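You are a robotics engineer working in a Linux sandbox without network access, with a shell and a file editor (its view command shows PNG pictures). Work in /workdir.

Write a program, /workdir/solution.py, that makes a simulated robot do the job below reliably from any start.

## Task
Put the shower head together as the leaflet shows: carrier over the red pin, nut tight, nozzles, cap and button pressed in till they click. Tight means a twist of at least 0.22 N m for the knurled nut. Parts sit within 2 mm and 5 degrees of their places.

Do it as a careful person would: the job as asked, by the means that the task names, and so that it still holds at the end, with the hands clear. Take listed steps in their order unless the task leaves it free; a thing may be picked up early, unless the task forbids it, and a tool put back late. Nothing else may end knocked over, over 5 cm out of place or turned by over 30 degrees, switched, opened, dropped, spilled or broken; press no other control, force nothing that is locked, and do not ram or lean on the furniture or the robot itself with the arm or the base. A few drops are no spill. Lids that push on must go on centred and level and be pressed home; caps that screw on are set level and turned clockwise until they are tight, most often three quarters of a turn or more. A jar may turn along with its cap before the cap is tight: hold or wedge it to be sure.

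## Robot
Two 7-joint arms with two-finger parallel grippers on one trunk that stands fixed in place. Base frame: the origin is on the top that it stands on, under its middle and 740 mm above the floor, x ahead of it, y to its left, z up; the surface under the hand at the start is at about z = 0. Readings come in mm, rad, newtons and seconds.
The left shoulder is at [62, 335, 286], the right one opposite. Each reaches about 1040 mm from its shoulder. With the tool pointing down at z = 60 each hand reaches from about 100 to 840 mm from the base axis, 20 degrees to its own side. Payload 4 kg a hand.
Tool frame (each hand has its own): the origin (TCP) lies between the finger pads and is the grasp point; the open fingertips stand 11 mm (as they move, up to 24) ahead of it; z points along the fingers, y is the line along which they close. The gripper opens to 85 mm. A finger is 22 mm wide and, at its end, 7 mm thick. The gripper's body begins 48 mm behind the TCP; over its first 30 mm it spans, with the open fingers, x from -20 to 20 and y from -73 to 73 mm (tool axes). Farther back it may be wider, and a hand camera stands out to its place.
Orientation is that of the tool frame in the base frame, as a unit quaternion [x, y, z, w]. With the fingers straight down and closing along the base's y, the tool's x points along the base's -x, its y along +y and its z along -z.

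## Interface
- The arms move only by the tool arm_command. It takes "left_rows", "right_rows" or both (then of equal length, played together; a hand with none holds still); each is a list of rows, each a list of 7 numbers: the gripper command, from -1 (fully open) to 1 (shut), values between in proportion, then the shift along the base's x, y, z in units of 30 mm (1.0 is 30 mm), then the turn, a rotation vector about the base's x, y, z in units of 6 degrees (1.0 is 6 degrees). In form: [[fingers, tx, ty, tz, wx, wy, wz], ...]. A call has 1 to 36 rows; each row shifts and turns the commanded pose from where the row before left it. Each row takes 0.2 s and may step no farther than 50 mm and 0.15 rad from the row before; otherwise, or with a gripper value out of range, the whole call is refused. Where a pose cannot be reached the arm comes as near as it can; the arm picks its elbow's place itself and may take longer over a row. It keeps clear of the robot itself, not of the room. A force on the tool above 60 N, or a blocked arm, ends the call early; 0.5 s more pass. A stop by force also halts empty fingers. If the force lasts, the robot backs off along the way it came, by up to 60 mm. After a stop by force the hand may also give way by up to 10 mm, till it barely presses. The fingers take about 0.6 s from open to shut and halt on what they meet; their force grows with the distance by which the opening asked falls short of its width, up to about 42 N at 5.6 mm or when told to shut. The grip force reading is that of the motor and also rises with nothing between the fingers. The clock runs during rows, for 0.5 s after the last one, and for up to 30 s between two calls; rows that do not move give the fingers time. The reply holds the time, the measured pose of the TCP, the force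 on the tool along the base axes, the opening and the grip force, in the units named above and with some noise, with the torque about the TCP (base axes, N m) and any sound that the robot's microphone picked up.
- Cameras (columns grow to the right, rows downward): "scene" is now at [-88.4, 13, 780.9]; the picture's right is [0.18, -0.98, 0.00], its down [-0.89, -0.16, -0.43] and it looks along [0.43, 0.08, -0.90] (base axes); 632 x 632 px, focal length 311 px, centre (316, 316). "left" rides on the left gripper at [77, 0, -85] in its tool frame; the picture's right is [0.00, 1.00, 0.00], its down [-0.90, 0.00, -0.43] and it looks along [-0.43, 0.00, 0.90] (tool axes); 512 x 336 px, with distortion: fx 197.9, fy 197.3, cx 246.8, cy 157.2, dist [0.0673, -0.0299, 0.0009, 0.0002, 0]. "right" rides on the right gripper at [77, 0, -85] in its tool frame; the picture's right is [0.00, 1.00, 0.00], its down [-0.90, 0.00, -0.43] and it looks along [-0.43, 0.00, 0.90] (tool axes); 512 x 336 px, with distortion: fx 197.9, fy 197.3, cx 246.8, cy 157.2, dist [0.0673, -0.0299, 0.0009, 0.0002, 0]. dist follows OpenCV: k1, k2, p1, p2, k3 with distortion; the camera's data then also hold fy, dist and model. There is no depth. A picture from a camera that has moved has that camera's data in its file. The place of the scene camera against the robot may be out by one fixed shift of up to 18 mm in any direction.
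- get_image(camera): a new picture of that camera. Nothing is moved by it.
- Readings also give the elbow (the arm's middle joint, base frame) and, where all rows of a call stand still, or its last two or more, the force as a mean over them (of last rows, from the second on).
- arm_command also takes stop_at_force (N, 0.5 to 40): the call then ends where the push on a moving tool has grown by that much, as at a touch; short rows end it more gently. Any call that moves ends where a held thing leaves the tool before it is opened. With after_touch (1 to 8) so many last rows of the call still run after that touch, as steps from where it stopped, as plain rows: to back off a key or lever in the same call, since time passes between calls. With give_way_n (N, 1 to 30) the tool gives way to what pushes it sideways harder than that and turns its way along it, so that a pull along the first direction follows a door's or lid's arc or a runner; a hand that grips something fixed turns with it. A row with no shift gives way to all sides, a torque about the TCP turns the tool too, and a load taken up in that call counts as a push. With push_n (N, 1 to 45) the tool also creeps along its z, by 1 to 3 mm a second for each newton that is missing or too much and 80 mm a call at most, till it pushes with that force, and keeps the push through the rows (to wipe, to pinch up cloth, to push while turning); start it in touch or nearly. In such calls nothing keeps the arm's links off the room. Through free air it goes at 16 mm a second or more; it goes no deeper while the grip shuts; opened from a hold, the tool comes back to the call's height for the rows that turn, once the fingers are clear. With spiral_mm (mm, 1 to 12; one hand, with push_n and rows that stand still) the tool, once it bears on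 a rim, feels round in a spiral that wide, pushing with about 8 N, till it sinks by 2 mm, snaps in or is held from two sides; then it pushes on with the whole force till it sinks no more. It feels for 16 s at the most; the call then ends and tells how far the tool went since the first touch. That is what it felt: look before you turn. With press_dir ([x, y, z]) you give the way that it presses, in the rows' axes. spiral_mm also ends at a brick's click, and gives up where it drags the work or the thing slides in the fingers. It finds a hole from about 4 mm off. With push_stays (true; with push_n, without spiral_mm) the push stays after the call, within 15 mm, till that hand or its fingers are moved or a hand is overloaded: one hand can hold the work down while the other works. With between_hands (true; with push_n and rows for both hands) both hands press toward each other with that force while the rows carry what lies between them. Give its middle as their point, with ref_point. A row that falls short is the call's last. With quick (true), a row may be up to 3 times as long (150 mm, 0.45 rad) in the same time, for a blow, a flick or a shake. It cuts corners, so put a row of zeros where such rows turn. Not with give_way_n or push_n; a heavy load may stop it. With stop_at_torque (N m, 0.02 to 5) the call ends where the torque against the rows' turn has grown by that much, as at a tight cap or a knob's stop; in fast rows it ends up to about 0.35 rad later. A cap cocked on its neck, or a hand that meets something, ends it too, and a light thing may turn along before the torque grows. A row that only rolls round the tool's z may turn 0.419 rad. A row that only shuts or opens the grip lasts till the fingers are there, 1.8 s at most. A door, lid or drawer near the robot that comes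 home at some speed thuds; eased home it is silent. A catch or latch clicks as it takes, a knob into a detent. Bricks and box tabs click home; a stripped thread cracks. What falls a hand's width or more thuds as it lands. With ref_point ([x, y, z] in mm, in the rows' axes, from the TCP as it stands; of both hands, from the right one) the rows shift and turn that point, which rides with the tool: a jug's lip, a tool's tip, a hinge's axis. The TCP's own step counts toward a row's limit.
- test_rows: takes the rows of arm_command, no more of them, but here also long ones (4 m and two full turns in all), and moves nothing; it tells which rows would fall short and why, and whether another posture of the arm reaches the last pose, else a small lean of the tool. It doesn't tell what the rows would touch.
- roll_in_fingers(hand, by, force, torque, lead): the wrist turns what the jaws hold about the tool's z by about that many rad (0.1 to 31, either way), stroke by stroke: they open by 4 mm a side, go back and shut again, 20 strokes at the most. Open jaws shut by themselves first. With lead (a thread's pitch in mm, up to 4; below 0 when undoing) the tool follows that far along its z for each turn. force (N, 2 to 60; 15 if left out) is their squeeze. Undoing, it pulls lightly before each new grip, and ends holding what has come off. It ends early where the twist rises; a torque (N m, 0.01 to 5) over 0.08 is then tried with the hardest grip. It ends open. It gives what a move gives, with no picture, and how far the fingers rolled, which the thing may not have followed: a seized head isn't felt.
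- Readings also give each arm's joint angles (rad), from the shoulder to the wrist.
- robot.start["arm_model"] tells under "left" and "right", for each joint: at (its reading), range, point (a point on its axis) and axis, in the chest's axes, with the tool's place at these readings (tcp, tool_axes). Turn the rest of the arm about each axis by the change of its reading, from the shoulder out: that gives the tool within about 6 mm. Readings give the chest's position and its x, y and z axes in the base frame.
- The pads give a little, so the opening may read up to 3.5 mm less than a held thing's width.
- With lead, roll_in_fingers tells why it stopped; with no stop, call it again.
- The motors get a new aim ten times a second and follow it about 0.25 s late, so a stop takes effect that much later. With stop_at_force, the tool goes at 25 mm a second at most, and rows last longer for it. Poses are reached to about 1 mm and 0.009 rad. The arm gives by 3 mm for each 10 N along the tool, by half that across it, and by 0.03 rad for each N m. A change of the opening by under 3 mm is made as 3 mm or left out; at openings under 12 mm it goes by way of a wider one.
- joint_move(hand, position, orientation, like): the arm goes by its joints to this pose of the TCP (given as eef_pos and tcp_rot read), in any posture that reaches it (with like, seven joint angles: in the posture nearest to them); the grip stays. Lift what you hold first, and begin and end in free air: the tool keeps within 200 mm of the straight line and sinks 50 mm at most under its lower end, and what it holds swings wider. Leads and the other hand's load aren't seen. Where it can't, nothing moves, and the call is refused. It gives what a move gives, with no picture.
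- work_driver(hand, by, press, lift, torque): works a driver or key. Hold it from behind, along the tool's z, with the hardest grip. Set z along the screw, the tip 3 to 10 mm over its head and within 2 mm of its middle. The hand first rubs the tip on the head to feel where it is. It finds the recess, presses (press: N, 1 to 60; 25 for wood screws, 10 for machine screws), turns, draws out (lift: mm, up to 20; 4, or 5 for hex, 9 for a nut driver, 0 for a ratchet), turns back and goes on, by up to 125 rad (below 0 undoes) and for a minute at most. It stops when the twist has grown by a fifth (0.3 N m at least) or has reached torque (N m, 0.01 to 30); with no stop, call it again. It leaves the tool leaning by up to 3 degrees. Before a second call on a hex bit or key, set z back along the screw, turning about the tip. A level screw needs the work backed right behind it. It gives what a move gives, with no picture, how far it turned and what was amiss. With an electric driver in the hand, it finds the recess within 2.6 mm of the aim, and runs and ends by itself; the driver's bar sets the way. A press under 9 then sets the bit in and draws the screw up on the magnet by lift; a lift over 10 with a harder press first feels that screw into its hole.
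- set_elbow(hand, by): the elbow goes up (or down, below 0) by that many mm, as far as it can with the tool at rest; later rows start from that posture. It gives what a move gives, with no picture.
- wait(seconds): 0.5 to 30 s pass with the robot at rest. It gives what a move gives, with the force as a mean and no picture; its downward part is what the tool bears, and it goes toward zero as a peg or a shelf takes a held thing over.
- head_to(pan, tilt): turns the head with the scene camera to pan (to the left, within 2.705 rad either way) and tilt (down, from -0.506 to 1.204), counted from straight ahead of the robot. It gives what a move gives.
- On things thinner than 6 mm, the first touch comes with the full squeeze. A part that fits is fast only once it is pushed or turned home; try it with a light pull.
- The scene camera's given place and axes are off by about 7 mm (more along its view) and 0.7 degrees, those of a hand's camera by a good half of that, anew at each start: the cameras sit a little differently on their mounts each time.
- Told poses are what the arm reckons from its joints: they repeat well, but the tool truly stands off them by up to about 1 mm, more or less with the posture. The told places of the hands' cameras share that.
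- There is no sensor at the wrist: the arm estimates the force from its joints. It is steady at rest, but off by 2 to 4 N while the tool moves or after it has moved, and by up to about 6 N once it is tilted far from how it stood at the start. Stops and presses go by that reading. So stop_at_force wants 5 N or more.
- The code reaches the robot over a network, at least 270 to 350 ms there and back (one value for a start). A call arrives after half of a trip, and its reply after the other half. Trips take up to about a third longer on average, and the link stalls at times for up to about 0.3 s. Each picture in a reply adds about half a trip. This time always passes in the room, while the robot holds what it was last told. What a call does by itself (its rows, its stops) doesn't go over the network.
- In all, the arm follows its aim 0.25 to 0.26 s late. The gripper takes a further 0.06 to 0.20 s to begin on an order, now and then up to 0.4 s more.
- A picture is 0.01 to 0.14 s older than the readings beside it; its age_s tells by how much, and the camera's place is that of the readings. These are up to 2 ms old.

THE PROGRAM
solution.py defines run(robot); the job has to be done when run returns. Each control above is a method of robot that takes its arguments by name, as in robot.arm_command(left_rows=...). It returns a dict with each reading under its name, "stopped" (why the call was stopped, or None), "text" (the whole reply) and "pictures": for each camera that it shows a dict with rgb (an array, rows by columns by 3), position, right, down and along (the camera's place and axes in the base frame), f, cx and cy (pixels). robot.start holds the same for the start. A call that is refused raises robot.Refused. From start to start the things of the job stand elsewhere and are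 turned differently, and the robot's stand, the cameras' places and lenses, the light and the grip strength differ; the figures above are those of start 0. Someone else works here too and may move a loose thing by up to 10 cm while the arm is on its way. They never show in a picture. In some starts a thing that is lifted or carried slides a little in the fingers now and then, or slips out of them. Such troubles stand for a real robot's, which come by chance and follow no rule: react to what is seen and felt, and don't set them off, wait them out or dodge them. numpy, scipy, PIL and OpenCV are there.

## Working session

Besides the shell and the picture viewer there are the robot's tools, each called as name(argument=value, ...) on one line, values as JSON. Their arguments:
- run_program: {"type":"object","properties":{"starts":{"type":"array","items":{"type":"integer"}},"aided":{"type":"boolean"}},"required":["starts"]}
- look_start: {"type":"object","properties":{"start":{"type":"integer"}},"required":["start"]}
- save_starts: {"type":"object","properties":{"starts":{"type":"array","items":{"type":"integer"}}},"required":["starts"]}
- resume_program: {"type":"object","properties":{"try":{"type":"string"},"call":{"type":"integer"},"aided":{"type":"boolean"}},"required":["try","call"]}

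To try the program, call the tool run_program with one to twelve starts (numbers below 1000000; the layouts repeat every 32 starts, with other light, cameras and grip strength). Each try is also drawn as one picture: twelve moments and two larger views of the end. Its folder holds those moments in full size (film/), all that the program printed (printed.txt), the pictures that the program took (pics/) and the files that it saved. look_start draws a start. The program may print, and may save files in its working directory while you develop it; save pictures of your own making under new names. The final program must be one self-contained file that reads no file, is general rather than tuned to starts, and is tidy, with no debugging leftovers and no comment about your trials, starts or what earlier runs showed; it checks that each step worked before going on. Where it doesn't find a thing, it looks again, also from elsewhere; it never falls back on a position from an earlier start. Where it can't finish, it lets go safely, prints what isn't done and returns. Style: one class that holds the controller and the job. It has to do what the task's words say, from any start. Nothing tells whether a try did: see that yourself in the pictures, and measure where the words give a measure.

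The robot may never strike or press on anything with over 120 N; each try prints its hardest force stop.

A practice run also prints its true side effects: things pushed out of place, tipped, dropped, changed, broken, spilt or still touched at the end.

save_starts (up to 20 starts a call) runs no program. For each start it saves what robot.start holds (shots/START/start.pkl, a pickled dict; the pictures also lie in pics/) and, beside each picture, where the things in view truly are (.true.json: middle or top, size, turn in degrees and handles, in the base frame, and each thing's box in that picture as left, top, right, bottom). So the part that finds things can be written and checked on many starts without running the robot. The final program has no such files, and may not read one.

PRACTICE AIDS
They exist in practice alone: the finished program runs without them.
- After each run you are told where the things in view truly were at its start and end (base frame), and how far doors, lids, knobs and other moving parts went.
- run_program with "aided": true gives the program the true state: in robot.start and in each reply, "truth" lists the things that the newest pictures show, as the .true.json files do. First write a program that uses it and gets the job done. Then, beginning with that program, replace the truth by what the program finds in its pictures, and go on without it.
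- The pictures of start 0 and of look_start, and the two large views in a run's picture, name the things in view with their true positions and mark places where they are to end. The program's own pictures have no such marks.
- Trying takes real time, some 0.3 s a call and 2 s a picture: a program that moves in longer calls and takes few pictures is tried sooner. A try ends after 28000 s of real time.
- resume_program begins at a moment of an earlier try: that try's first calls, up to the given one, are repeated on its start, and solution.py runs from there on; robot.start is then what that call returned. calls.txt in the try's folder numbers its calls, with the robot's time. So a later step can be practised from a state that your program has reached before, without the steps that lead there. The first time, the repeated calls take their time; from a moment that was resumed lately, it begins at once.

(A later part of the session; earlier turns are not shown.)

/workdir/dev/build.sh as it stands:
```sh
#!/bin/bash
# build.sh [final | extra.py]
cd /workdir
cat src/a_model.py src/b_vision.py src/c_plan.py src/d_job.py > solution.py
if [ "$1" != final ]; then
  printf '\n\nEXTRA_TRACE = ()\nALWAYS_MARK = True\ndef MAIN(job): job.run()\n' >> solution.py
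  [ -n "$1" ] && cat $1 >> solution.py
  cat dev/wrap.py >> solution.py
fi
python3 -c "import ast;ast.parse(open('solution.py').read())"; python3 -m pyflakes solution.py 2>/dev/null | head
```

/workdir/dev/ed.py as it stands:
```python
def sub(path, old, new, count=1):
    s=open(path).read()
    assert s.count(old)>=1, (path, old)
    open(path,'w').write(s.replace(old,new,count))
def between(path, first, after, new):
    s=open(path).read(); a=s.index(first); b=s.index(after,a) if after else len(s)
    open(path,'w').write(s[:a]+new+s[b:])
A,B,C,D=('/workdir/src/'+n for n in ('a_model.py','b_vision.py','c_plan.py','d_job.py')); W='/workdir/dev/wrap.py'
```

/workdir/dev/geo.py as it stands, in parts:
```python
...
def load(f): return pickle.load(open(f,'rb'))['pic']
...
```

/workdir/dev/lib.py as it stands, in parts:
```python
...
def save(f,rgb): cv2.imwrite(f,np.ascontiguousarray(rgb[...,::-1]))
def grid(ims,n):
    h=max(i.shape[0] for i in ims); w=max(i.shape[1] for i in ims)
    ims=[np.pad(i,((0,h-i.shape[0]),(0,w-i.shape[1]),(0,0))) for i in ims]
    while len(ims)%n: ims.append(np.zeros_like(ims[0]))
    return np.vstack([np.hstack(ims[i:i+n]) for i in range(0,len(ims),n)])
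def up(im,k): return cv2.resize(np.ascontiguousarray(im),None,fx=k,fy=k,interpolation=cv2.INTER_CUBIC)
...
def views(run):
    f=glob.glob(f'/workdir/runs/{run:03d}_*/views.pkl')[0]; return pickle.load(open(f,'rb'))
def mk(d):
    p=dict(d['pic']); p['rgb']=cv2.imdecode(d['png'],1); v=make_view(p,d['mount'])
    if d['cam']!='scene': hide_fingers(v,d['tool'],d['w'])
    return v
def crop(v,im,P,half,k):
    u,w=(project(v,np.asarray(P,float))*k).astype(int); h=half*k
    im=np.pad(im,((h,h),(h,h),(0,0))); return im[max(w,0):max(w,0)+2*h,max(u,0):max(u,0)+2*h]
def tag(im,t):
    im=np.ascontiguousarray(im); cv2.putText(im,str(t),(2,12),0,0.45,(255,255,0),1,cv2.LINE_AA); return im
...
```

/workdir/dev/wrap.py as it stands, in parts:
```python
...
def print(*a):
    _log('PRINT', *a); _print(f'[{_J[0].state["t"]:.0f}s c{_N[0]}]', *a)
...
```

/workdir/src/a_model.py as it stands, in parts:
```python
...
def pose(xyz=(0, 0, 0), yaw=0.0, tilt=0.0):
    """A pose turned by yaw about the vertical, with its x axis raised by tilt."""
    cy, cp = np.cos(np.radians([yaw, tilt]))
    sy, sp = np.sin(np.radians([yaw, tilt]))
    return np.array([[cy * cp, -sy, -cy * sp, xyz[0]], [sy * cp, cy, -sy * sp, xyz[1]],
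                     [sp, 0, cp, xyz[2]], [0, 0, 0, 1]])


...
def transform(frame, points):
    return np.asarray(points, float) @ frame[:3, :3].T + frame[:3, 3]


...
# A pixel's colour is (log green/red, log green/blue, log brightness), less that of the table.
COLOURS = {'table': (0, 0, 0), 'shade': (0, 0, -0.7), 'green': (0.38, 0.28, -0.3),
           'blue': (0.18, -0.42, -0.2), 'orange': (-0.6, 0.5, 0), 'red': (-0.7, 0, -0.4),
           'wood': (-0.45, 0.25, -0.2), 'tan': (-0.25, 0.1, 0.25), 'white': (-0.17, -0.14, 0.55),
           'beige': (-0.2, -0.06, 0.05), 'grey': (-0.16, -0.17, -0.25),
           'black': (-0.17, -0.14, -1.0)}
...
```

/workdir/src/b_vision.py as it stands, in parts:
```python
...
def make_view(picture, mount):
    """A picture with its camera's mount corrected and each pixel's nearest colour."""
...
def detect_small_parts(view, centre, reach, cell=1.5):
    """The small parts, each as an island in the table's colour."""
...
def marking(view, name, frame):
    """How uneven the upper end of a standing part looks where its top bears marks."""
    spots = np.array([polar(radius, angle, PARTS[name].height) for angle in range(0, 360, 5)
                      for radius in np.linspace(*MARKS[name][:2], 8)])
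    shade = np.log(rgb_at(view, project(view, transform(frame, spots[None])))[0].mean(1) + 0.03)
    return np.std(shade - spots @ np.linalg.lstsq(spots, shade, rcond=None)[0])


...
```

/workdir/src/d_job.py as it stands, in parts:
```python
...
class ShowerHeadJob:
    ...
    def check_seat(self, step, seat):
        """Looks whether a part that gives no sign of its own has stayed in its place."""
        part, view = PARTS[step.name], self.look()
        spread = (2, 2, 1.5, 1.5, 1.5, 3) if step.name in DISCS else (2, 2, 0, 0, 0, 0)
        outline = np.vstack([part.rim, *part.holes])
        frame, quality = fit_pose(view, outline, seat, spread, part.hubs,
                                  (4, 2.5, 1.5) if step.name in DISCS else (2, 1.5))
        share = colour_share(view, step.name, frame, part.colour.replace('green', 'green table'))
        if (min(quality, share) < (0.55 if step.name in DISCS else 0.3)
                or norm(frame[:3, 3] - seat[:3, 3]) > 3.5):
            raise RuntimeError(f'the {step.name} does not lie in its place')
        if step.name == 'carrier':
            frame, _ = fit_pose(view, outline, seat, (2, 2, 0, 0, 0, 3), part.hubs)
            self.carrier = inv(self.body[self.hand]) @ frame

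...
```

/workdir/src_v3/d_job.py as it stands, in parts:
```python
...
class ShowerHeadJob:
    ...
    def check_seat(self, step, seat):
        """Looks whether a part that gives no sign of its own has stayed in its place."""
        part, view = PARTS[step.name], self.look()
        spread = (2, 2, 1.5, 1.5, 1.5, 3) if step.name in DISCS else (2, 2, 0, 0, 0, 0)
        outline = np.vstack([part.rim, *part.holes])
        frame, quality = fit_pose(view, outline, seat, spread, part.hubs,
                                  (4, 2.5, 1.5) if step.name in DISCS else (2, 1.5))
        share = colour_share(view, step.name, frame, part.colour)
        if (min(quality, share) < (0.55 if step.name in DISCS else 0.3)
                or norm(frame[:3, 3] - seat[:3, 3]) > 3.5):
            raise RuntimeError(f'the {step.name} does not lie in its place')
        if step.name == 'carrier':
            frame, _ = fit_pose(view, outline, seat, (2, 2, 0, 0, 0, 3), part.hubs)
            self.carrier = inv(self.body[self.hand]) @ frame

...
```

```bash
cd /workdir && cat > /tmp/t.py <<'E'
exec(open('dev/lib.py').read())
lim={}
for f in glob.glob('shots/*/pics/*.true.json'):
    for t in json.load(open(f))['things']:
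        if t['name']=='flow limiter': lim[int(f.split('/')[1])%32]=np.array(t['centre'])
COLOURS['green']=(0.29,0.23,-0.1); ims=[]
for s in sorted(map(int,os.listdir('shots'))):
    S=pickle.load(open(f'shots/{s}/start.pkl','rb'))
    v=make_view(S['pictures']['scene'],np.zeros(6))
    for x in detect_small_parts(v,np.array([450,0,0]),650):
        if x.name=='limiter' and norm(x.pose[:2,3]-lim[s%32][:2])>35:
            print(s,x.pose[:2,3].round(),lim[s%32],round(x.score,2),end='; ')
            ims.append(tag(crop(v,up((v.rgb*255).astype(np.uint8),3),x.pose[:3,3],20,3),s))
save('v/a.png',grid(ims,9))
E
python3 /tmp/t.py
```

```text
0 [1046. -128.] [ 270. -103.    7.] 0.73; 5 [583. -72.] [546. -76.   7.] 0.76; 11 [983.  25.] [ 139. -171.    7.] 0.78; 13 [1050.  -76.] [ 467. -103.    7.] 0.65; 64 [1073. -111.] [ 270. -103.    7.] 0.73; 66 [1001.   58.] [158. -96.   7.] 0.77; 70 [1037.  268.] [ 463. -192.    7.] 0.71; 100 [1004.  -92.] [ 119. -193.    7.] 0.72; 103 [1075. -141.] [446.  74.   7.] 0.7; 105 [1090.   14.] [ 427. -167.    7.] 0.66; 106 [944.  48.] [ 262. -175.    7.] 0.7; 110 [995. 298.] [395.  50.   7.] 0.65; 128 [1072. -126.] [ 270. -103.    7.] 0.75; 130 [1044.   57.] [158. -96.   7.] 0.76; 160 [1067. -141.] [ 270. -103.    7.] 0.67; 170 [955.  71.] [ 262. -175.    7.] 0.66; 171 [1064.    8.] [ 139. -171.    7.] 0.74; 
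```

```bash
cd /workdir && cat > /tmp/e.py <<'E'
exec(open('dev/ed.py').read())
sub(D,"part.colour.replace('green', 'green table'))","part.colour)")
sub(A,"'green': (0.38, 0.28, -0.3)","'green': (0.29, 0.23, -0.1)")
E
python3 /tmp/e.py; dev/build.sh
```

```text
(no output)
```

run_program(starts=[43,39,97,166,136,167,74,106,77,140])

```text
start 43: the program ran to its end; ended at 663 s after 313 calls; force stops 0; side effects: none; picture: runs/041_start43/film.png
truly, at the start (base frame, mm): water filter middle [274.0, -74.0, 10.0], turned -102.0 degrees; sealing ring middle [450.0, 266.0, 15.0], turned -102.0 degrees; nozzle carrier middle [159.0, 142.0, 11.0], turned -156.0 degrees; spray face middle [469.0, 469.0, 14.0], turned 38.0 degrees; rain nozzle middle [308.0, -327.0, 9.0], turned -89.0 degrees; jet nozzle middle [300.0, -22.0, 9.0], turned -28.0 degrees; rain nozzle middle [376.0, -251.0, 9.0], turned -40.0 degrees; jet nozzle middle [229.0, -23.0, 9.0], turned -140.0 degrees; rain nozzle middle [528.0, 3.0, 9.0], turned -73.0 degrees; jet nozzle middle [460.0, 58.0, 9.0], turned -138.0 degrees; knurled nut middle [407.0, -41.0, 6.0], turned 94.0 degrees; trim cap middle [248.0, -150.0, 7.0], turned 103.0 degrees; mode button middle [414.0, 53.0, 8.0], turned -101.0 degrees; ring rest middle [450.0, 266.0, 6.0], turned -102.0 degrees; leaflet middle [663.0, 48.0, 133.0], turned -91.0 degrees
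truly, at the end (base frame, mm): nozzle carrier middle [314.0, 99.0, 57.0], turned -91.0 degrees; spray face middle [314.0, 99.0, 54.0], turned 30.0 degrees; rain nozzle middle [314.0, 59.0, 58.0], turned -14.0 degrees; jet nozzle middle [315.0, 139.0, 58.0], turned 32.0 degrees; rain nozzle middle [280.0, 120.0, 58.0], turned -101.0 degrees; jet nozzle middle [349.0, 79.0, 58.0], turned 160.0 degrees; rain nozzle middle [349.0, 119.0, 58.0], turned -133.0 degrees; jet nozzle middle [280.0, 80.0, 58.0], turned -78.0 degrees; knurled nut middle [315.0, 100.0, 74.0], turned 41.0 degrees; trim cap middle [315.0, 100.0, 81.0], turned 128.0 degrees; mode button middle [433.0, 100.0, 40.0], turned -130.0 degrees
[659s c312] The shower head is put together.
sim 662s calls 313 pics 46 cpu 24s

start 39: the program ran to its end; ended at 751 s after 350 calls; force stops 0; side effects: none; picture: runs/041_start39/film.png
truly, at the start (base frame, mm): water filter middle [529.0, -88.0, 10.0], turned 100.0 degrees; flow limiter middle [446.0, 74.0, 7.0], turned 151.0 degrees; sealing ring middle [462.0, 171.0, 15.0], turned -90.0 degrees; nozzle carrier middle [140.0, 143.0, 11.0], turned 35.0 degrees; spray face middle [380.0, 346.0, 14.0], turned 23.0 degrees; rain nozzle middle [327.0, -312.0, 9.0], turned 177.0 degrees; jet nozzle middle [212.0, 26.0, 9.0], turned -123.0 degrees; rain nozzle middle [328.0, -153.0, 9.0], turned 166.0 degrees; jet nozzle middle [435.0, -62.0, 9.0], turned 5.0 degrees; rain nozzle middle [268.0, -146.0, 9.0], turned 94.0 degrees; jet nozzle middle [238.0, -395.0, 9.0], turned -167.0 degrees; knurled nut middle [89.0, -221.0, 6.0], turned -82.0 degrees; trim cap middle [472.0, -138.0, 7.0], turned 15.0 degrees; mode button middle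 [387.0, -391.0, 8.0], turned 43.0 degrees; ring rest middle [462.0, 171.0, 6.0], turned -90.0 degrees; leaflet middle [693.0, -58.0, 133.0], turned -90.0 degrees
truly, at the end (base frame, mm): spray face middle [314.0, 0.0, 54.0], turned 30.0 degrees; rain nozzle middle [314.0, -40.0, 58.0], turned 120.0 degrees; jet nozzle middle [315.0, 40.0, 58.0], turned -123.0 degrees; rain nozzle middle [349.0, 19.0, 58.0], turned -26.0 degrees; jet nozzle middle [280.0, -20.0, 58.0], turned 35.0 degrees; rain nozzle middle [280.0, 20.0, 58.0], turned 33.0 degrees; jet nozzle middle [349.0, -21.0, 58.0], turned -73.0 degrees; knurled nut middle [315.0, 0.0, 74.0], turned -74.0 degrees; trim cap middle [315.0, 0.0, 81.0], turned 14.0 degrees; mode button middle [433.0, 0.0, 40.0], turned 102.0 degrees
[748s c349] The shower head is put together.
sim 751s calls 350 pics 50 cpu 28s

start 97: the program ran to its end; ended at 735 s after 350 calls; force stops 0; side effects: none; picture: runs/041_start97/film.png
truly, at the start (base frame, mm): water filter middle [673.0, -169.0, 10.0], turned 170.0 degrees; flow limiter middle [659.0, 194.0, 7.0], turned -99.0 degrees; sealing ring middle [782.0, -100.0, 15.0], turned -175.0 degrees; nozzle carrier middle [767.0, 160.0, 11.0], turned -108.0 degrees; spray face middle [966.0, -90.0, 14.0], turned 75.0 degrees; rain nozzle middle [346.0, -55.0, 9.0], turned -72.0 degrees; jet nozzle middle [421.0, 50.0, 9.0], turned -123.0 degrees; rain nozzle middle [462.0, 52.0, 9.0], turned 6.0 degrees; jet nozzle middle [165.0, -71.0, 9.0], turned -136.0 degrees; rain nozzle middle [558.0, 153.0, 9.0], turned -33.0 degrees; jet nozzle middle [438.0, -134.0, 9.0], turned -135.0 degrees; knurled nut middle [470.0, -14.0, 6.0], turned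 -12.0 degrees; trim cap middle [492.0, -94.0, 7.0], turned -131.0 degrees; mode button middle [653.0, -129.0, 8.0], turned -93.0 degrees; leaflet middle [583.0, -323.0, 133.0], turned 176.0 degrees; ring rest middle [782.0, -100.0, 6.0], turned -175.0 degrees
truly, at the end (base frame, mm): spray face middle [600.0, 36.0, 54.0], turned 60.0 degrees; rain nozzle middle [560.0, 35.0, 58.0], turned -132.0 degrees; rain nozzle middle [620.0, 70.0, 58.0], turned -54.0 degrees; jet nozzle middle [581.0, 1.0, 58.0], turned -77.0 degrees; rain nozzle middle [621.0, 1.0, 58.0], turned 87.0 degrees; jet nozzle middle [580.0, 70.0, 58.0], turned -15.0 degrees; knurled nut middle [600.0, 35.0, 74.0], turned 5.0 degrees; trim cap middle [600.0, 35.0, 81.0], turned -116.0 degrees; mode button middle [600.0, -83.0, 40.0], turned -63.0 degrees
[731s c349] The shower head is put together.
sim 734s calls 350 pics 49 cpu 24s

start 166: the program ran to its end; ended at 706 s after 339 calls; force stops 0; side effects: none; picture: runs/041_start166/film.png
truly, at the start (base frame, mm): water filter middle [473.0, 22.0, 10.0], turned 66.0 degrees; flow limiter middle [463.0, -192.0, 7.0], turned -31.0 degrees; sealing ring middle [434.0, 300.0, 15.0], turned -94.0 degrees; nozzle carrier middle [263.0, 307.0, 11.0], turned -96.0 degrees; spray face middle [365.0, 489.0, 14.0], turned -71.0 degrees; rain nozzle middle [87.0, 59.0, 9.0], turned -171.0 degrees; jet nozzle middle [171.0, 48.0, 9.0], turned 116.0 degrees; rain nozzle middle [245.0, -164.0, 9.0], turned 170.0 degrees; jet nozzle middle [380.0, -173.0, 9.0], turned -154.0 degrees; rain nozzle middle [166.0, -226.0, 9.0], turned 0.0 degrees; jet nozzle middle [377.0, -274.0, 9.0], turned 7.0 degrees; knurled nut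 middle [316.0, -117.0, 6.0], turned -137.0 degrees; trim cap middle [415.0, -76.0, 7.0], turned 41.0 degrees; mode button middle [438.0, 146.0, 8.0], turned -12.0 degrees; ring rest middle [434.0, 300.0, 6.0], turned -94.0 degrees; leaflet middle [658.0, 226.0, 133.0], turned -93.0 degrees
truly, at the end (base frame, mm): nozzle carrier middle [315.0, 99.0, 57.0], turned -90.0 degrees; spray face middle [314.0, 100.0, 54.0], turned -90.0 degrees; rain nozzle middle [349.0, 119.0, 58.0], turned 172.0 degrees; jet nozzle middle [280.0, 79.0, 58.0], turned 56.0 degrees; rain nozzle middle [280.0, 119.0, 58.0], turned 124.0 degrees; jet nozzle middle [315.0, 139.0, 58.0], turned -148.0 degrees; rain nozzle middle [314.0, 59.0, 58.0], turned -165.0 degrees; jet nozzle middle [349.0, 79.0, 58.0], turned -53.0 degrees; knurled nut middle [315.0, 100.0, 74.0], turned 143.0 degrees; trim cap middle [315.0, 100.0, 82.0], turned 41.0 degrees; mode button middle [433.0, 100.0, 40.0], turned 48.0 degrees
[141s c57] limiter: the fingers did not get the limiter
[703s c338] The shower head is put together.
sim 706s calls 339 pics 50 cpu 25s

start 136: the program ran to its end; ended at 737 s after 346 calls; force stops 0; side effects: none; picture: runs/041_start136/film.png
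truly, at the start (base frame, mm): water filter middle [494.0, -128.0, 10.0], turned -79.0 degrees; flow limiter middle [286.0, -29.0, 7.0], turned 43.0 degrees; sealing ring middle [776.0, -69.0, 15.0], turned -172.0 degrees; nozzle carrier middle [783.0, 114.0, 11.0], turned -152.0 degrees; spray face middle [1004.0, -14.0, 14.0], turned -93.0 degrees; rain nozzle middle [329.0, -4.0, 9.0], turned -91.0 degrees; jet nozzle middle [620.0, 155.0, 9.0], turned 114.0 degrees; rain nozzle middle [206.0, -45.0, 9.0], turned 163.0 degrees; jet nozzle middle [325.0, 142.0, 9.0], turned 40.0 degrees; rain nozzle middle [429.0, -22.0, 9.0], turned -56.0 degrees; jet nozzle middle [441.0, -108.0, 9.0], turned -2.0 degrees; knurled nut middle [483.0, 149.0, 6.0], turned 63.0 degrees; trim cap middle [409.0, 36.0, 7.0], turned -19.0 degrees; mode button middle [323.0, 199.0, 8.0], turned 33.0 degrees; leaflet middle [672.0, -284.0, 133.0], turned -175.0 degrees
truly, at the end (base frame, mm): spray face middle [599.0, 35.0, 54.0], turned 60.0 degrees; rain nozzle middle [619.0, 0.0, 58.0], turned -17.0 degrees; jet nozzle middle [639.0, 35.0, 58.0], turned 113.0 degrees; rain nozzle middle [559.0, 36.0, 58.0], turned 102.0 degrees; jet nozzle middle [580.0, 70.0, 58.0], turned 159.0 degrees; rain nozzle middle [620.0, 70.0, 58.0], turned -116.0 degrees; jet nozzle middle [579.0, 1.0, 58.0], turned -63.0 degrees; knurled nut middle [600.0, 35.0, 74.0], turned 8.0 degrees; trim cap middle [600.0, 35.0, 82.0], turned -19.0 degrees; mode button middle [600.0, -83.0, 41.0], turned 34.0 degrees
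[734s c345] The shower head is put together.
sim 737s calls 346 pics 50 cpu 25s

start 167: the program ran to its end; ended at 722 s after 343 calls; force stops 0; side effects: none; picture: runs/041_start167/film.png
truly, at the start (base frame, mm): water filter middle [529.0, -88.0, 10.0], turned 100.0 degrees; flow limiter middle [446.0, 74.0, 7.0], turned 151.0 degrees; sealing ring middle [462.0, 171.0, 15.0], turned -90.0 degrees; nozzle carrier middle [140.0, 143.0, 11.0], turned 35.0 degrees; spray face middle [380.0, 346.0, 14.0], turned 23.0 degrees; rain nozzle middle [327.0, -312.0, 9.0], turned 177.0 degrees; jet nozzle middle [212.0, 26.0, 9.0], turned -123.0 degrees; rain nozzle middle [328.0, -153.0, 9.0], turned 166.0 degrees; jet nozzle middle [435.0, -62.0, 9.0], turned 5.0 degrees; rain nozzle middle [268.0, -146.0, 9.0], turned 94.0 degrees; jet nozzle middle [238.0, -395.0, 9.0], turned -167.0 degrees; knurled nut middle [89.0, -221.0, 6.0], turned -82.0 degrees; trim cap middle [472.0, -138.0, 7.0], turned 15.0 degrees; mode button middle [387.0, -391.0, 8.0], turned 43.0 degrees; leaflet middle [693.0, -58.0, 133.0], turned -90.0 degrees; ring rest middle [462.0, 171.0, 6.0], turned -90.0 degrees
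truly, at the end (base frame, mm): spray face middle [315.0, 0.0, 54.0], turned -90.0 degrees; rain nozzle middle [316.0, -40.0, 58.0], turned 118.0 degrees; jet nozzle middle [315.0, 40.0, 58.0], turned -123.0 degrees; rain nozzle middle [280.0, 20.0, 58.0], turned 108.0 degrees; jet nozzle middle [281.0, -20.0, 58.0], turned 36.0 degrees; rain nozzle middle [349.0, 21.0, 58.0], turned -100.0 degrees; jet nozzle middle [350.0, -19.0, 58.0], turned -73.0 degrees; knurled nut middle [315.0, 0.0, 74.0], turned -78.0 degrees; trim cap middle [315.0, 0.0, 82.0], turned 14.0 degrees; mode button middle [433.0, 0.0, 40.0], turned 102.0 degrees
[719s c342] The shower head is put together.
sim 722s calls 343 pics 50 cpu 27s

start 74: the program ran to its end; ended at 742 s after 346 calls; force stops 0; side effects: none; picture: runs/041_start74/film.png
truly, at the start (base frame, mm): water filter middle [433.0, 154.0, 10.0], turned -101.0 degrees; flow limiter middle [262.0, -175.0, 7.0], turned 18.0 degrees; sealing ring middle [398.0, 277.0, 15.0], turned -128.0 degrees; nozzle carrier middle [208.0, 292.0, 11.0], turned -167.0 degrees; spray face middle [325.0, 499.0, 14.0], turned -143.0 degrees; rain nozzle middle [161.0, -53.0, 9.0], turned 47.0 degrees; jet nozzle middle [137.0, 101.0, 9.0], turned 161.0 degrees; rain nozzle middle [128.0, 55.0, 9.0], turned 89.0 degrees; jet nozzle middle [264.0, -55.0, 9.0], turned 112.0 degrees; rain nozzle middle [467.0, 6.0, 9.0], turned 11.0 degrees; jet nozzle middle [405.0, -118.0, 9.0], turned 176.0 degrees; knurled nut middle [228.0, -124.0, 6.0], turned 32.0 degrees; trim cap middle [399.0, -7.0, 7.0], turned -143.0 degrees; mode button middle [301.0, -192.0, 8.0], turned -136.0 degrees; leaflet middle [624.0,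 70.0, 133.0], turned -94.0 degrees; ring rest middle [398.0, 277.0, 6.0], turned -128.0 degrees
truly, at the end (base frame, mm): spray face middle [266.0, 101.0, 54.0], turned 150.0 degrees; rain nozzle middle [266.0, 61.0, 58.0], turned -12.0 degrees; rain nozzle middle [300.0, 121.0, 58.0], turned 88.0 degrees; jet nozzle middle [265.0, 141.0, 58.0], turned 112.0 degrees; rain nozzle middle [231.0, 120.0, 58.0], turned -63.0 degrees; jet nozzle middle [300.0, 81.0, 58.0], turned 116.0 degrees; knurled nut middle [265.0, 100.0, 74.0], turned 16.0 degrees; trim cap middle [265.0, 100.0, 81.0], turned -144.0 degrees; mode button middle [383.0, 100.0, 40.0], turned -117.0 degrees
[639s c300] button: it slipped out of the fingers
[739s c345] The shower head is put together.
sim 742s calls 346 pics 54 cpu 35s

start 106: the program ran to its end; ended at 893 s after 403 calls; force stops 0; side effects: none; picture: runs/041_start106/film.png
truly, at the start (base frame, mm): water filter middle [433.0, 155.0, 10.0], turned -101.0 degrees; flow limiter middle [262.0, -175.0, 7.0], turned 18.0 degrees; sealing ring middle [398.0, 277.0, 15.0], turned -128.0 degrees; nozzle carrier middle [208.0, 292.0, 11.0], turned -167.0 degrees; spray face middle [324.0, 499.0, 14.0], turned -143.0 degrees; rain nozzle middle [161.0, -53.0, 9.0], turned 47.0 degrees; jet nozzle middle [137.0, 101.0, 9.0], turned 161.0 degrees; rain nozzle middle [128.0, 55.0, 9.0], turned 89.0 degrees; jet nozzle middle [264.0, -55.0, 9.0], turned 112.0 degrees; rain nozzle middle [467.0, 6.0, 9.0], turned 11.0 degrees; jet nozzle middle [405.0, -118.0, 9.0], turned 176.0 degrees; knurled nut middle [228.0, -124.0, 6.0], turned 32.0 degrees; trim cap middle [399.0, -7.0, 7.0], turned -143.0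 degrees; mode button middle [301.0, -192.0, 8.0], turned -136.0 degrees; leaflet middle [624.0, 70.0, 133.0], turned -94.0 degrees; ring rest middle [398.0, 277.0, 6.0], turned -128.0 degrees
truly, at the end (base frame, mm): spray face middle [265.0, 100.0, 54.0], turned 150.0 degrees; rain nozzle middle [266.0, 60.0, 58.0], turned -27.0 degrees; jet nozzle middle [265.0, 140.0, 58.0], turned 56.0 degrees; rain nozzle middle [300.0, 121.0, 58.0], turned -152.0 degrees; jet nozzle middle [231.0, 80.0, 58.0], turned -127.0 degrees; rain nozzle middle [230.0, 120.0, 58.0], turned -94.0 degrees; jet nozzle middle [300.0, 81.0, 58.0], turned 118.0 degrees; knurled nut middle [265.0, 100.0, 74.0], turned 8.0 degrees; trim cap middle [265.0, 100.0, 81.0], turned -144.0 degrees; mode button middle [383.0, 100.0, 40.0], turned -119.0 degrees
[257s c121] rain nozzle: it slipped out of the fingers
[890s c402] The shower head is put together.
sim 893s calls 403 pics 69 cpu 47s

start 77: the program ran to its end; ended at 1183 s after 508 calls; force stops 0; side effects: none; picture: runs/041_start77/film.png
truly, at the start (base frame, mm): water filter middle [464.0, -36.0, 10.0], turned -161.0 degrees; flow limiter middle [467.0, -103.0, 7.0], turned -176.0 degrees; sealing ring middle [462.0, 221.0, 15.0], turned -92.0 degrees; nozzle carrier middle [160.0, 150.0, 11.0], turned 137.0 degrees; spray face middle [255.0, 381.0, 14.0], turned -99.0 degrees; rain nozzle middle [263.0, -277.0, 9.0], turned 46.0 degrees; jet nozzle middle [259.0, -116.0, 9.0], turned -75.0 degrees; rain nozzle middle [398.0, -146.0, 9.0], turned 156.0 degrees; jet nozzle middle [373.0, -78.0, 9.0], turned -122.0 degrees; rain nozzle middle [507.0, 105.0, 9.0], turned -47.0 degrees; jet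 nozzle middle [537.0, -87.0, 9.0], turned 67.0 degrees; knurled nut middle [290.0, -335.0, 6.0], turned -177.0 degrees; trim cap middle [291.0, -169.0, 7.0], turned -107.0 degrees; mode button middle [355.0, -215.0, 8.0], turned 147.0 degrees; leaflet middle [670.0, -29.0, 133.0], turned -88.0 degrees; ring rest middle [462.0, 221.0, 6.0], turned -92.0 degrees
truly, at the end (base frame, mm): spray face middle [315.0, 51.0, 54.0], turned -89.0 degrees; rain nozzle middle [315.0, 11.0, 58.0], turned -70.0 degrees; rain nozzle middle [281.0, 71.0, 58.0], turned 95.0 degrees; rain nozzle middle [350.0, 71.0, 58.0], turned -18.0 degrees; jet nozzle middle [350.0, 31.0, 58.0], turned -53.0 degrees; knurled nut middle [315.0, 50.0, 74.0], turned -158.0 degrees; trim cap middle [315.0, 50.0, 81.0], turned -92.0 degrees; mode button middle [433.0, 50.0, 40.0], turned 161.0 degrees
[352s c161] rain nozzle: it slipped out of the fingers
[569s c253] rain nozzle: the fingers did not get the rain nozzle
[1180s c507] The shower head is put together.
sim 1183s calls 508 pics 83 cpu 64s

start 140: the program ran to its end; ended at 774 s after 383 calls; force stops 0; side effects: none; picture: runs/041_start140/film.png
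truly, at the start (base frame, mm): water filter middle [598.0, 105.0, 10.0], turned 145.0 degrees; flow limiter middle [591.0, 160.0, 7.0], turned 147.0 degrees; sealing ring middle [334.0, 78.0, 15.0], turned -4.0 degrees; nozzle carrier middle [445.0, -216.0, 11.0], turned 114.0 degrees; spray face middle [193.0, -142.0, 14.0], turned 159.0 degrees; rain nozzle middle [664.0, -51.0, 9.0], turned 91.0 degrees; jet nozzle middle [443.0, 79.0, 9.0], turned -65.0 degrees; rain nozzle middle [640.0, 61.0, 9.0], turned -73.0 degrees; jet nozzle middle [819.0, 84.0, 9.0], turned -130.0 degrees; rain nozzle middle [711.0, 40.0, 9.0], turned 24.0 degrees; jet nozzle middle [797.0, 39.0, 9.0], turned 51.0 degrees; knurled nut middle [630.0, -138.0, 6.0], turned -121.0 degrees; trim cap middle [896.0, 86.0, 7.0], turned -6.0 degrees; mode button middle [676.0, 135.0, 8.0], turned 83.0 degrees; leaflet middle [529.0, 306.0, 133.0], turned -4.0 degrees; ring rest middle [334.0, 78.0, 6.0], turned -4.0 degrees
truly, at the end (base frame, mm): spray face middle [500.0, -36.0, 54.0], turned 120.0 degrees; rain nozzle middle [480.0, -70.0, 58.0], turned 30.0 degrees; jet nozzle middle [460.0, -35.0, 58.0], turned 25.0 degrees; rain nozzle middle [480.0, -1.0, 58.0], turned -13.0 degrees; jet nozzle middle [520.0, -70.0, 58.0], turned -78.0 degrees; rain nozzle middle [540.0, -35.0, 58.0], turned 84.0 degrees; jet nozzle middle [520.0, -1.0, 58.0], turned 43.0 degrees; knurled nut middle [500.0, -35.0, 74.0], turned -118.0 degrees; trim cap middle [500.0, -35.0, 81.0], turned -32.0 degrees; mode button middle [500.0, 83.0, 40.0], turned 114.0 degrees
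[771s c382] The shower head is put together.
sim 774s calls 383 pics 54 cpu 35s
```

```bash
cd /workdir && cat > /tmp/t.py <<'E'
import glob,numpy as np
R={}
for f in sorted(glob.glob('runs/0[234]*/log.txt')):
    L=open(f).read().split('\n')
    for k,l in enumerate(L):
        if l.startswith('check_seat') and l[11:] in('ring','carrier','spray face') and 'fit' in L[k+2]:
            fit=np.array(L[k+2].split('[')[1].split(']')[0].split(),float); q=float(L[k+2].split('q')[-1])
            R.setdefault(l[11:],[]).append((round(fit[2]+64*np.radians(np.hypot(*fit[3:5])),1),round(np.hypot(*fit[:2]),1),q,f[5:17],'PRINT' in L[k+3]))
for n in R:
    print(n,len(R[n]),np.percentile([r[0] for r in R[n]],[5,50,95]),sorted(R[n])[::-1][:5])
E
python3 /tmp/t.py; awk '/slipped/{f=1} f{print} /insert rain/{if(f) exit}' runs/041_start77/log.txt | grep -E "^[a-zP]|lie #|mark|STOP|REFUS" | cut -c1-150 | uniq -c | head -50
```

```text
ring 50 [0.    1.65  3.405] [(np.float64(8.0), np.float64(2.4), 0.72, '030_start12/', False), (np.float64(6.5), np.float64(0.8), 0.72, '036_start47/', False), (np.float64(3.9), np.float64(1.3), 0.81, '026_start15/', False), (np.float64(2.8), np.float64(0.5), 0.78, '032_start5/l', False), (np.float64(2.7), np.float64(0.9), 0.86, '027_start2/l', False)]
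carrier 50 [-0.2  0.4  0.7] [(np.float64(0.9), np.float64(0.3), 0.95, '030_start4/l', False), (np.float64(0.7), np.float64(0.7), 0.93, '029_start3/l', False), (np.float64(0.7), np.float64(0.6), 0.87, '031_start10/', False), (np.float64(0.7), np.float64(0.2), 0.9, '029_start12/', False), (np.float64(0.7), np.float64(0.1), 0.93, '041_start167', False)]
spray face 50 [-0.155  0.2    0.5  ] [(np.float64(0.7), np.float64(0.4), 0.71, '027_start2/l', False), (np.float64(0.6), np.float64(0.3), 0.76, '031_start4/l', False), (np.float64(0.5), np.float64(0.7), 0.78, '036_start32/', False), (np.float64(0.5), np.float64(0.6), 0.82, '026_start15/', False), (np.float64(0.5), np.float64(0.5), 0.76, '041_start77/', False)]
      1 PRINT rain nozzle: it slipped out of the fingers
      1 recover
      1 pick rain nozzle
      1 look_at 
      1 inspect rain nozzle
      1 look_at 
      1     lie #0 [1.02, 1.01, 0.78] [ 315 -282    8] tilt 0 
      1     lie #1 [0.97, 0.98, 0.79] [ 315 -282    8] tilt 0 
      1     mark rain nozzle 0.023 
      1 put_down
      1 pick rain nozzle
      1 inspect rain nozzle
      1 look_at 
      1     lie #2 [0.9, 0.81, 0.92] [ 135 -189   11] tilt 90 
      1     lie #3 [0.85, 0.81, 0.88] [ 135 -189   11] tilt 90 
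      1 put_down
      1 pick rain nozzle
      1 inspect rain nozzle
      1 look_at 
      1     lie #4 [0.86, 0.8, 0.89] [ 132 -160   11] tilt 90 
      1     lie #5 [0.86, 0.8, 0.86] [ 132 -160   11] tilt 90 
      1 PRINT rain nozzle: the fingers did not get the rain nozzle
      1 recover
      1 pick rain nozzle
      1 inspect rain nozzle
      1 look_at 
      1     lie #6 [0.85, 0.66, 0.85] [  65 -209   11] tilt 90 
      1     lie #7 [0.85, 0.69, 0.84] [  65 -209   11] tilt 90 
      1 park
      1 put_down
      1 pick rain nozzle
      1 inspect rain nozzle
      1 look_at 
      1     lie #8 [0.94, 0.76, 0.92] [103 138  11] tilt 90 
      1     lie #9 [0.97, 0.8, 0.95] [102 139  11] tilt 90 
      1 put_down
      1 pick rain nozzle
      1 inspect rain nozzle
      1 look_at 
      1     lie #10 [1.02, 1.01, 0.85] [136 176   8] tilt 0 
      1     lie #11 [1.03, 1.02, 0.85] [136 176   8] tilt 0 
      1     mark rain nozzle 0.038 
      1 insert rain nozzle
```

```bash
cd /workdir && grep -E "mark " -B2 runs/041_start77/log.txt | grep -E "look|mark" | paste - - | cut -c1-100; cat > /tmp/t.py <<'E'
exec(open('dev/lib.py').read())
V=pickle.load(open('runs/041_start77/views.pkl','rb')); ims=[]
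for i,d in enumerate(V):
    if 'mark' in d and 'rain' in d['mark'][0]:
        v=mk(d); ims.append(tag(crop(v,up((v.rgb*255).astype(np.uint8),5),transform(d['mark'][1],(0,0,17)),24,5),f"{i} {d['cam']} {marking(v,*d['mark']):.3f}"))
save('v/a.png',grid(ims,5))
E
python3 /tmp/t.py
```

```text
  c37 look left #14	    mark filter 0.346 
  c114 look right #27	    mark rain nozzle 0.043 
  c134 look right #29	    mark rain nozzle 0.041 
  c156 look left #31	    mark rain nozzle 0.125 
  c189 look left #40	    mark rain nozzle 0.023 
  c333 look right #66	    mark rain nozzle 0.038 
  c353 look right #68	    mark jet nozzle 0.034 
  c373 look right #70	    mark jet nozzle 0.034 
  c393 look right #72	    mark jet nozzle 0.035 
  c451 look left #80	    mark nut 0.519 
```

View /workdir/v/a.png

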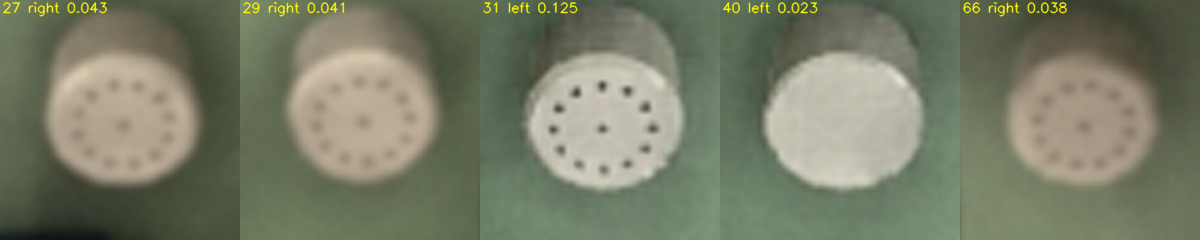

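```bash
cd /workdir && cat dev/build.sh && dev/build.sh final && wc -l solution.py && awk 'length>100' solution.py | wc -l && python3 -m pyflakes solution.py; grep -n -i -E "debug|log\(|pickle|open\(|savez|imwrite|trial|start [0-9]|TODO" solution.py | head -30
```

```text
#!/bin/bash
# build.sh [final | extra.py]
cd /workdir
cat src/a_model.py src/b_vision.py src/c_plan.py src/d_job.py > solution.py
if [ "$1" != final ]; then
  printf '\n\nEXTRA_TRACE = ()\nALWAYS_MARK = True\ndef MAIN(job): job.run()\n' >> solution.py
  [ -n "$1" ] && cat $1 >> solution.py
  cat dev/wrap.py >> solution.py
fi
python3 -c "import ast;ast.parse(open('solution.py').read())"; python3 -m pyflakes solution.py 2>/dev/null | head
1631 solution.py
0
406:    logs = np.log(cv2.GaussianBlur(cv2.resize(rgb, None, fx=2, fy=2), (0, 0), 0.9) + 8)
534:        trials = []
539:            trials.append((scores.max() / total, yaw, shifts[scores.argmax()]))
540:        score, yaw, shift = max(trials, key=lambda trial: trial[0])
640:                    key=lambda trial: contrast(view, part.holes, trial, part.hubs))
645:                    key=lambda trial: contrast(view, PIN_HOLE, trial, part.hubs))
779:    shade = np.log(rgb_at(view, project(view, transform(frame, spots[None])))[0].mean(1) + 0.03)
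801:        trials = np.pad(lattice(turns, turns, turns), ((0, 0), (3, 0)))
803:        red = shows(labels_at(view, np.array([transform(tool @ moved(trial), wall)
804:                                              for trial in trials])), part.colour, 0.5)
805:        starts[1:] = trials[np.argsort(-red.mean(1))[:4]]
python3.13: No module named pyflakes
```

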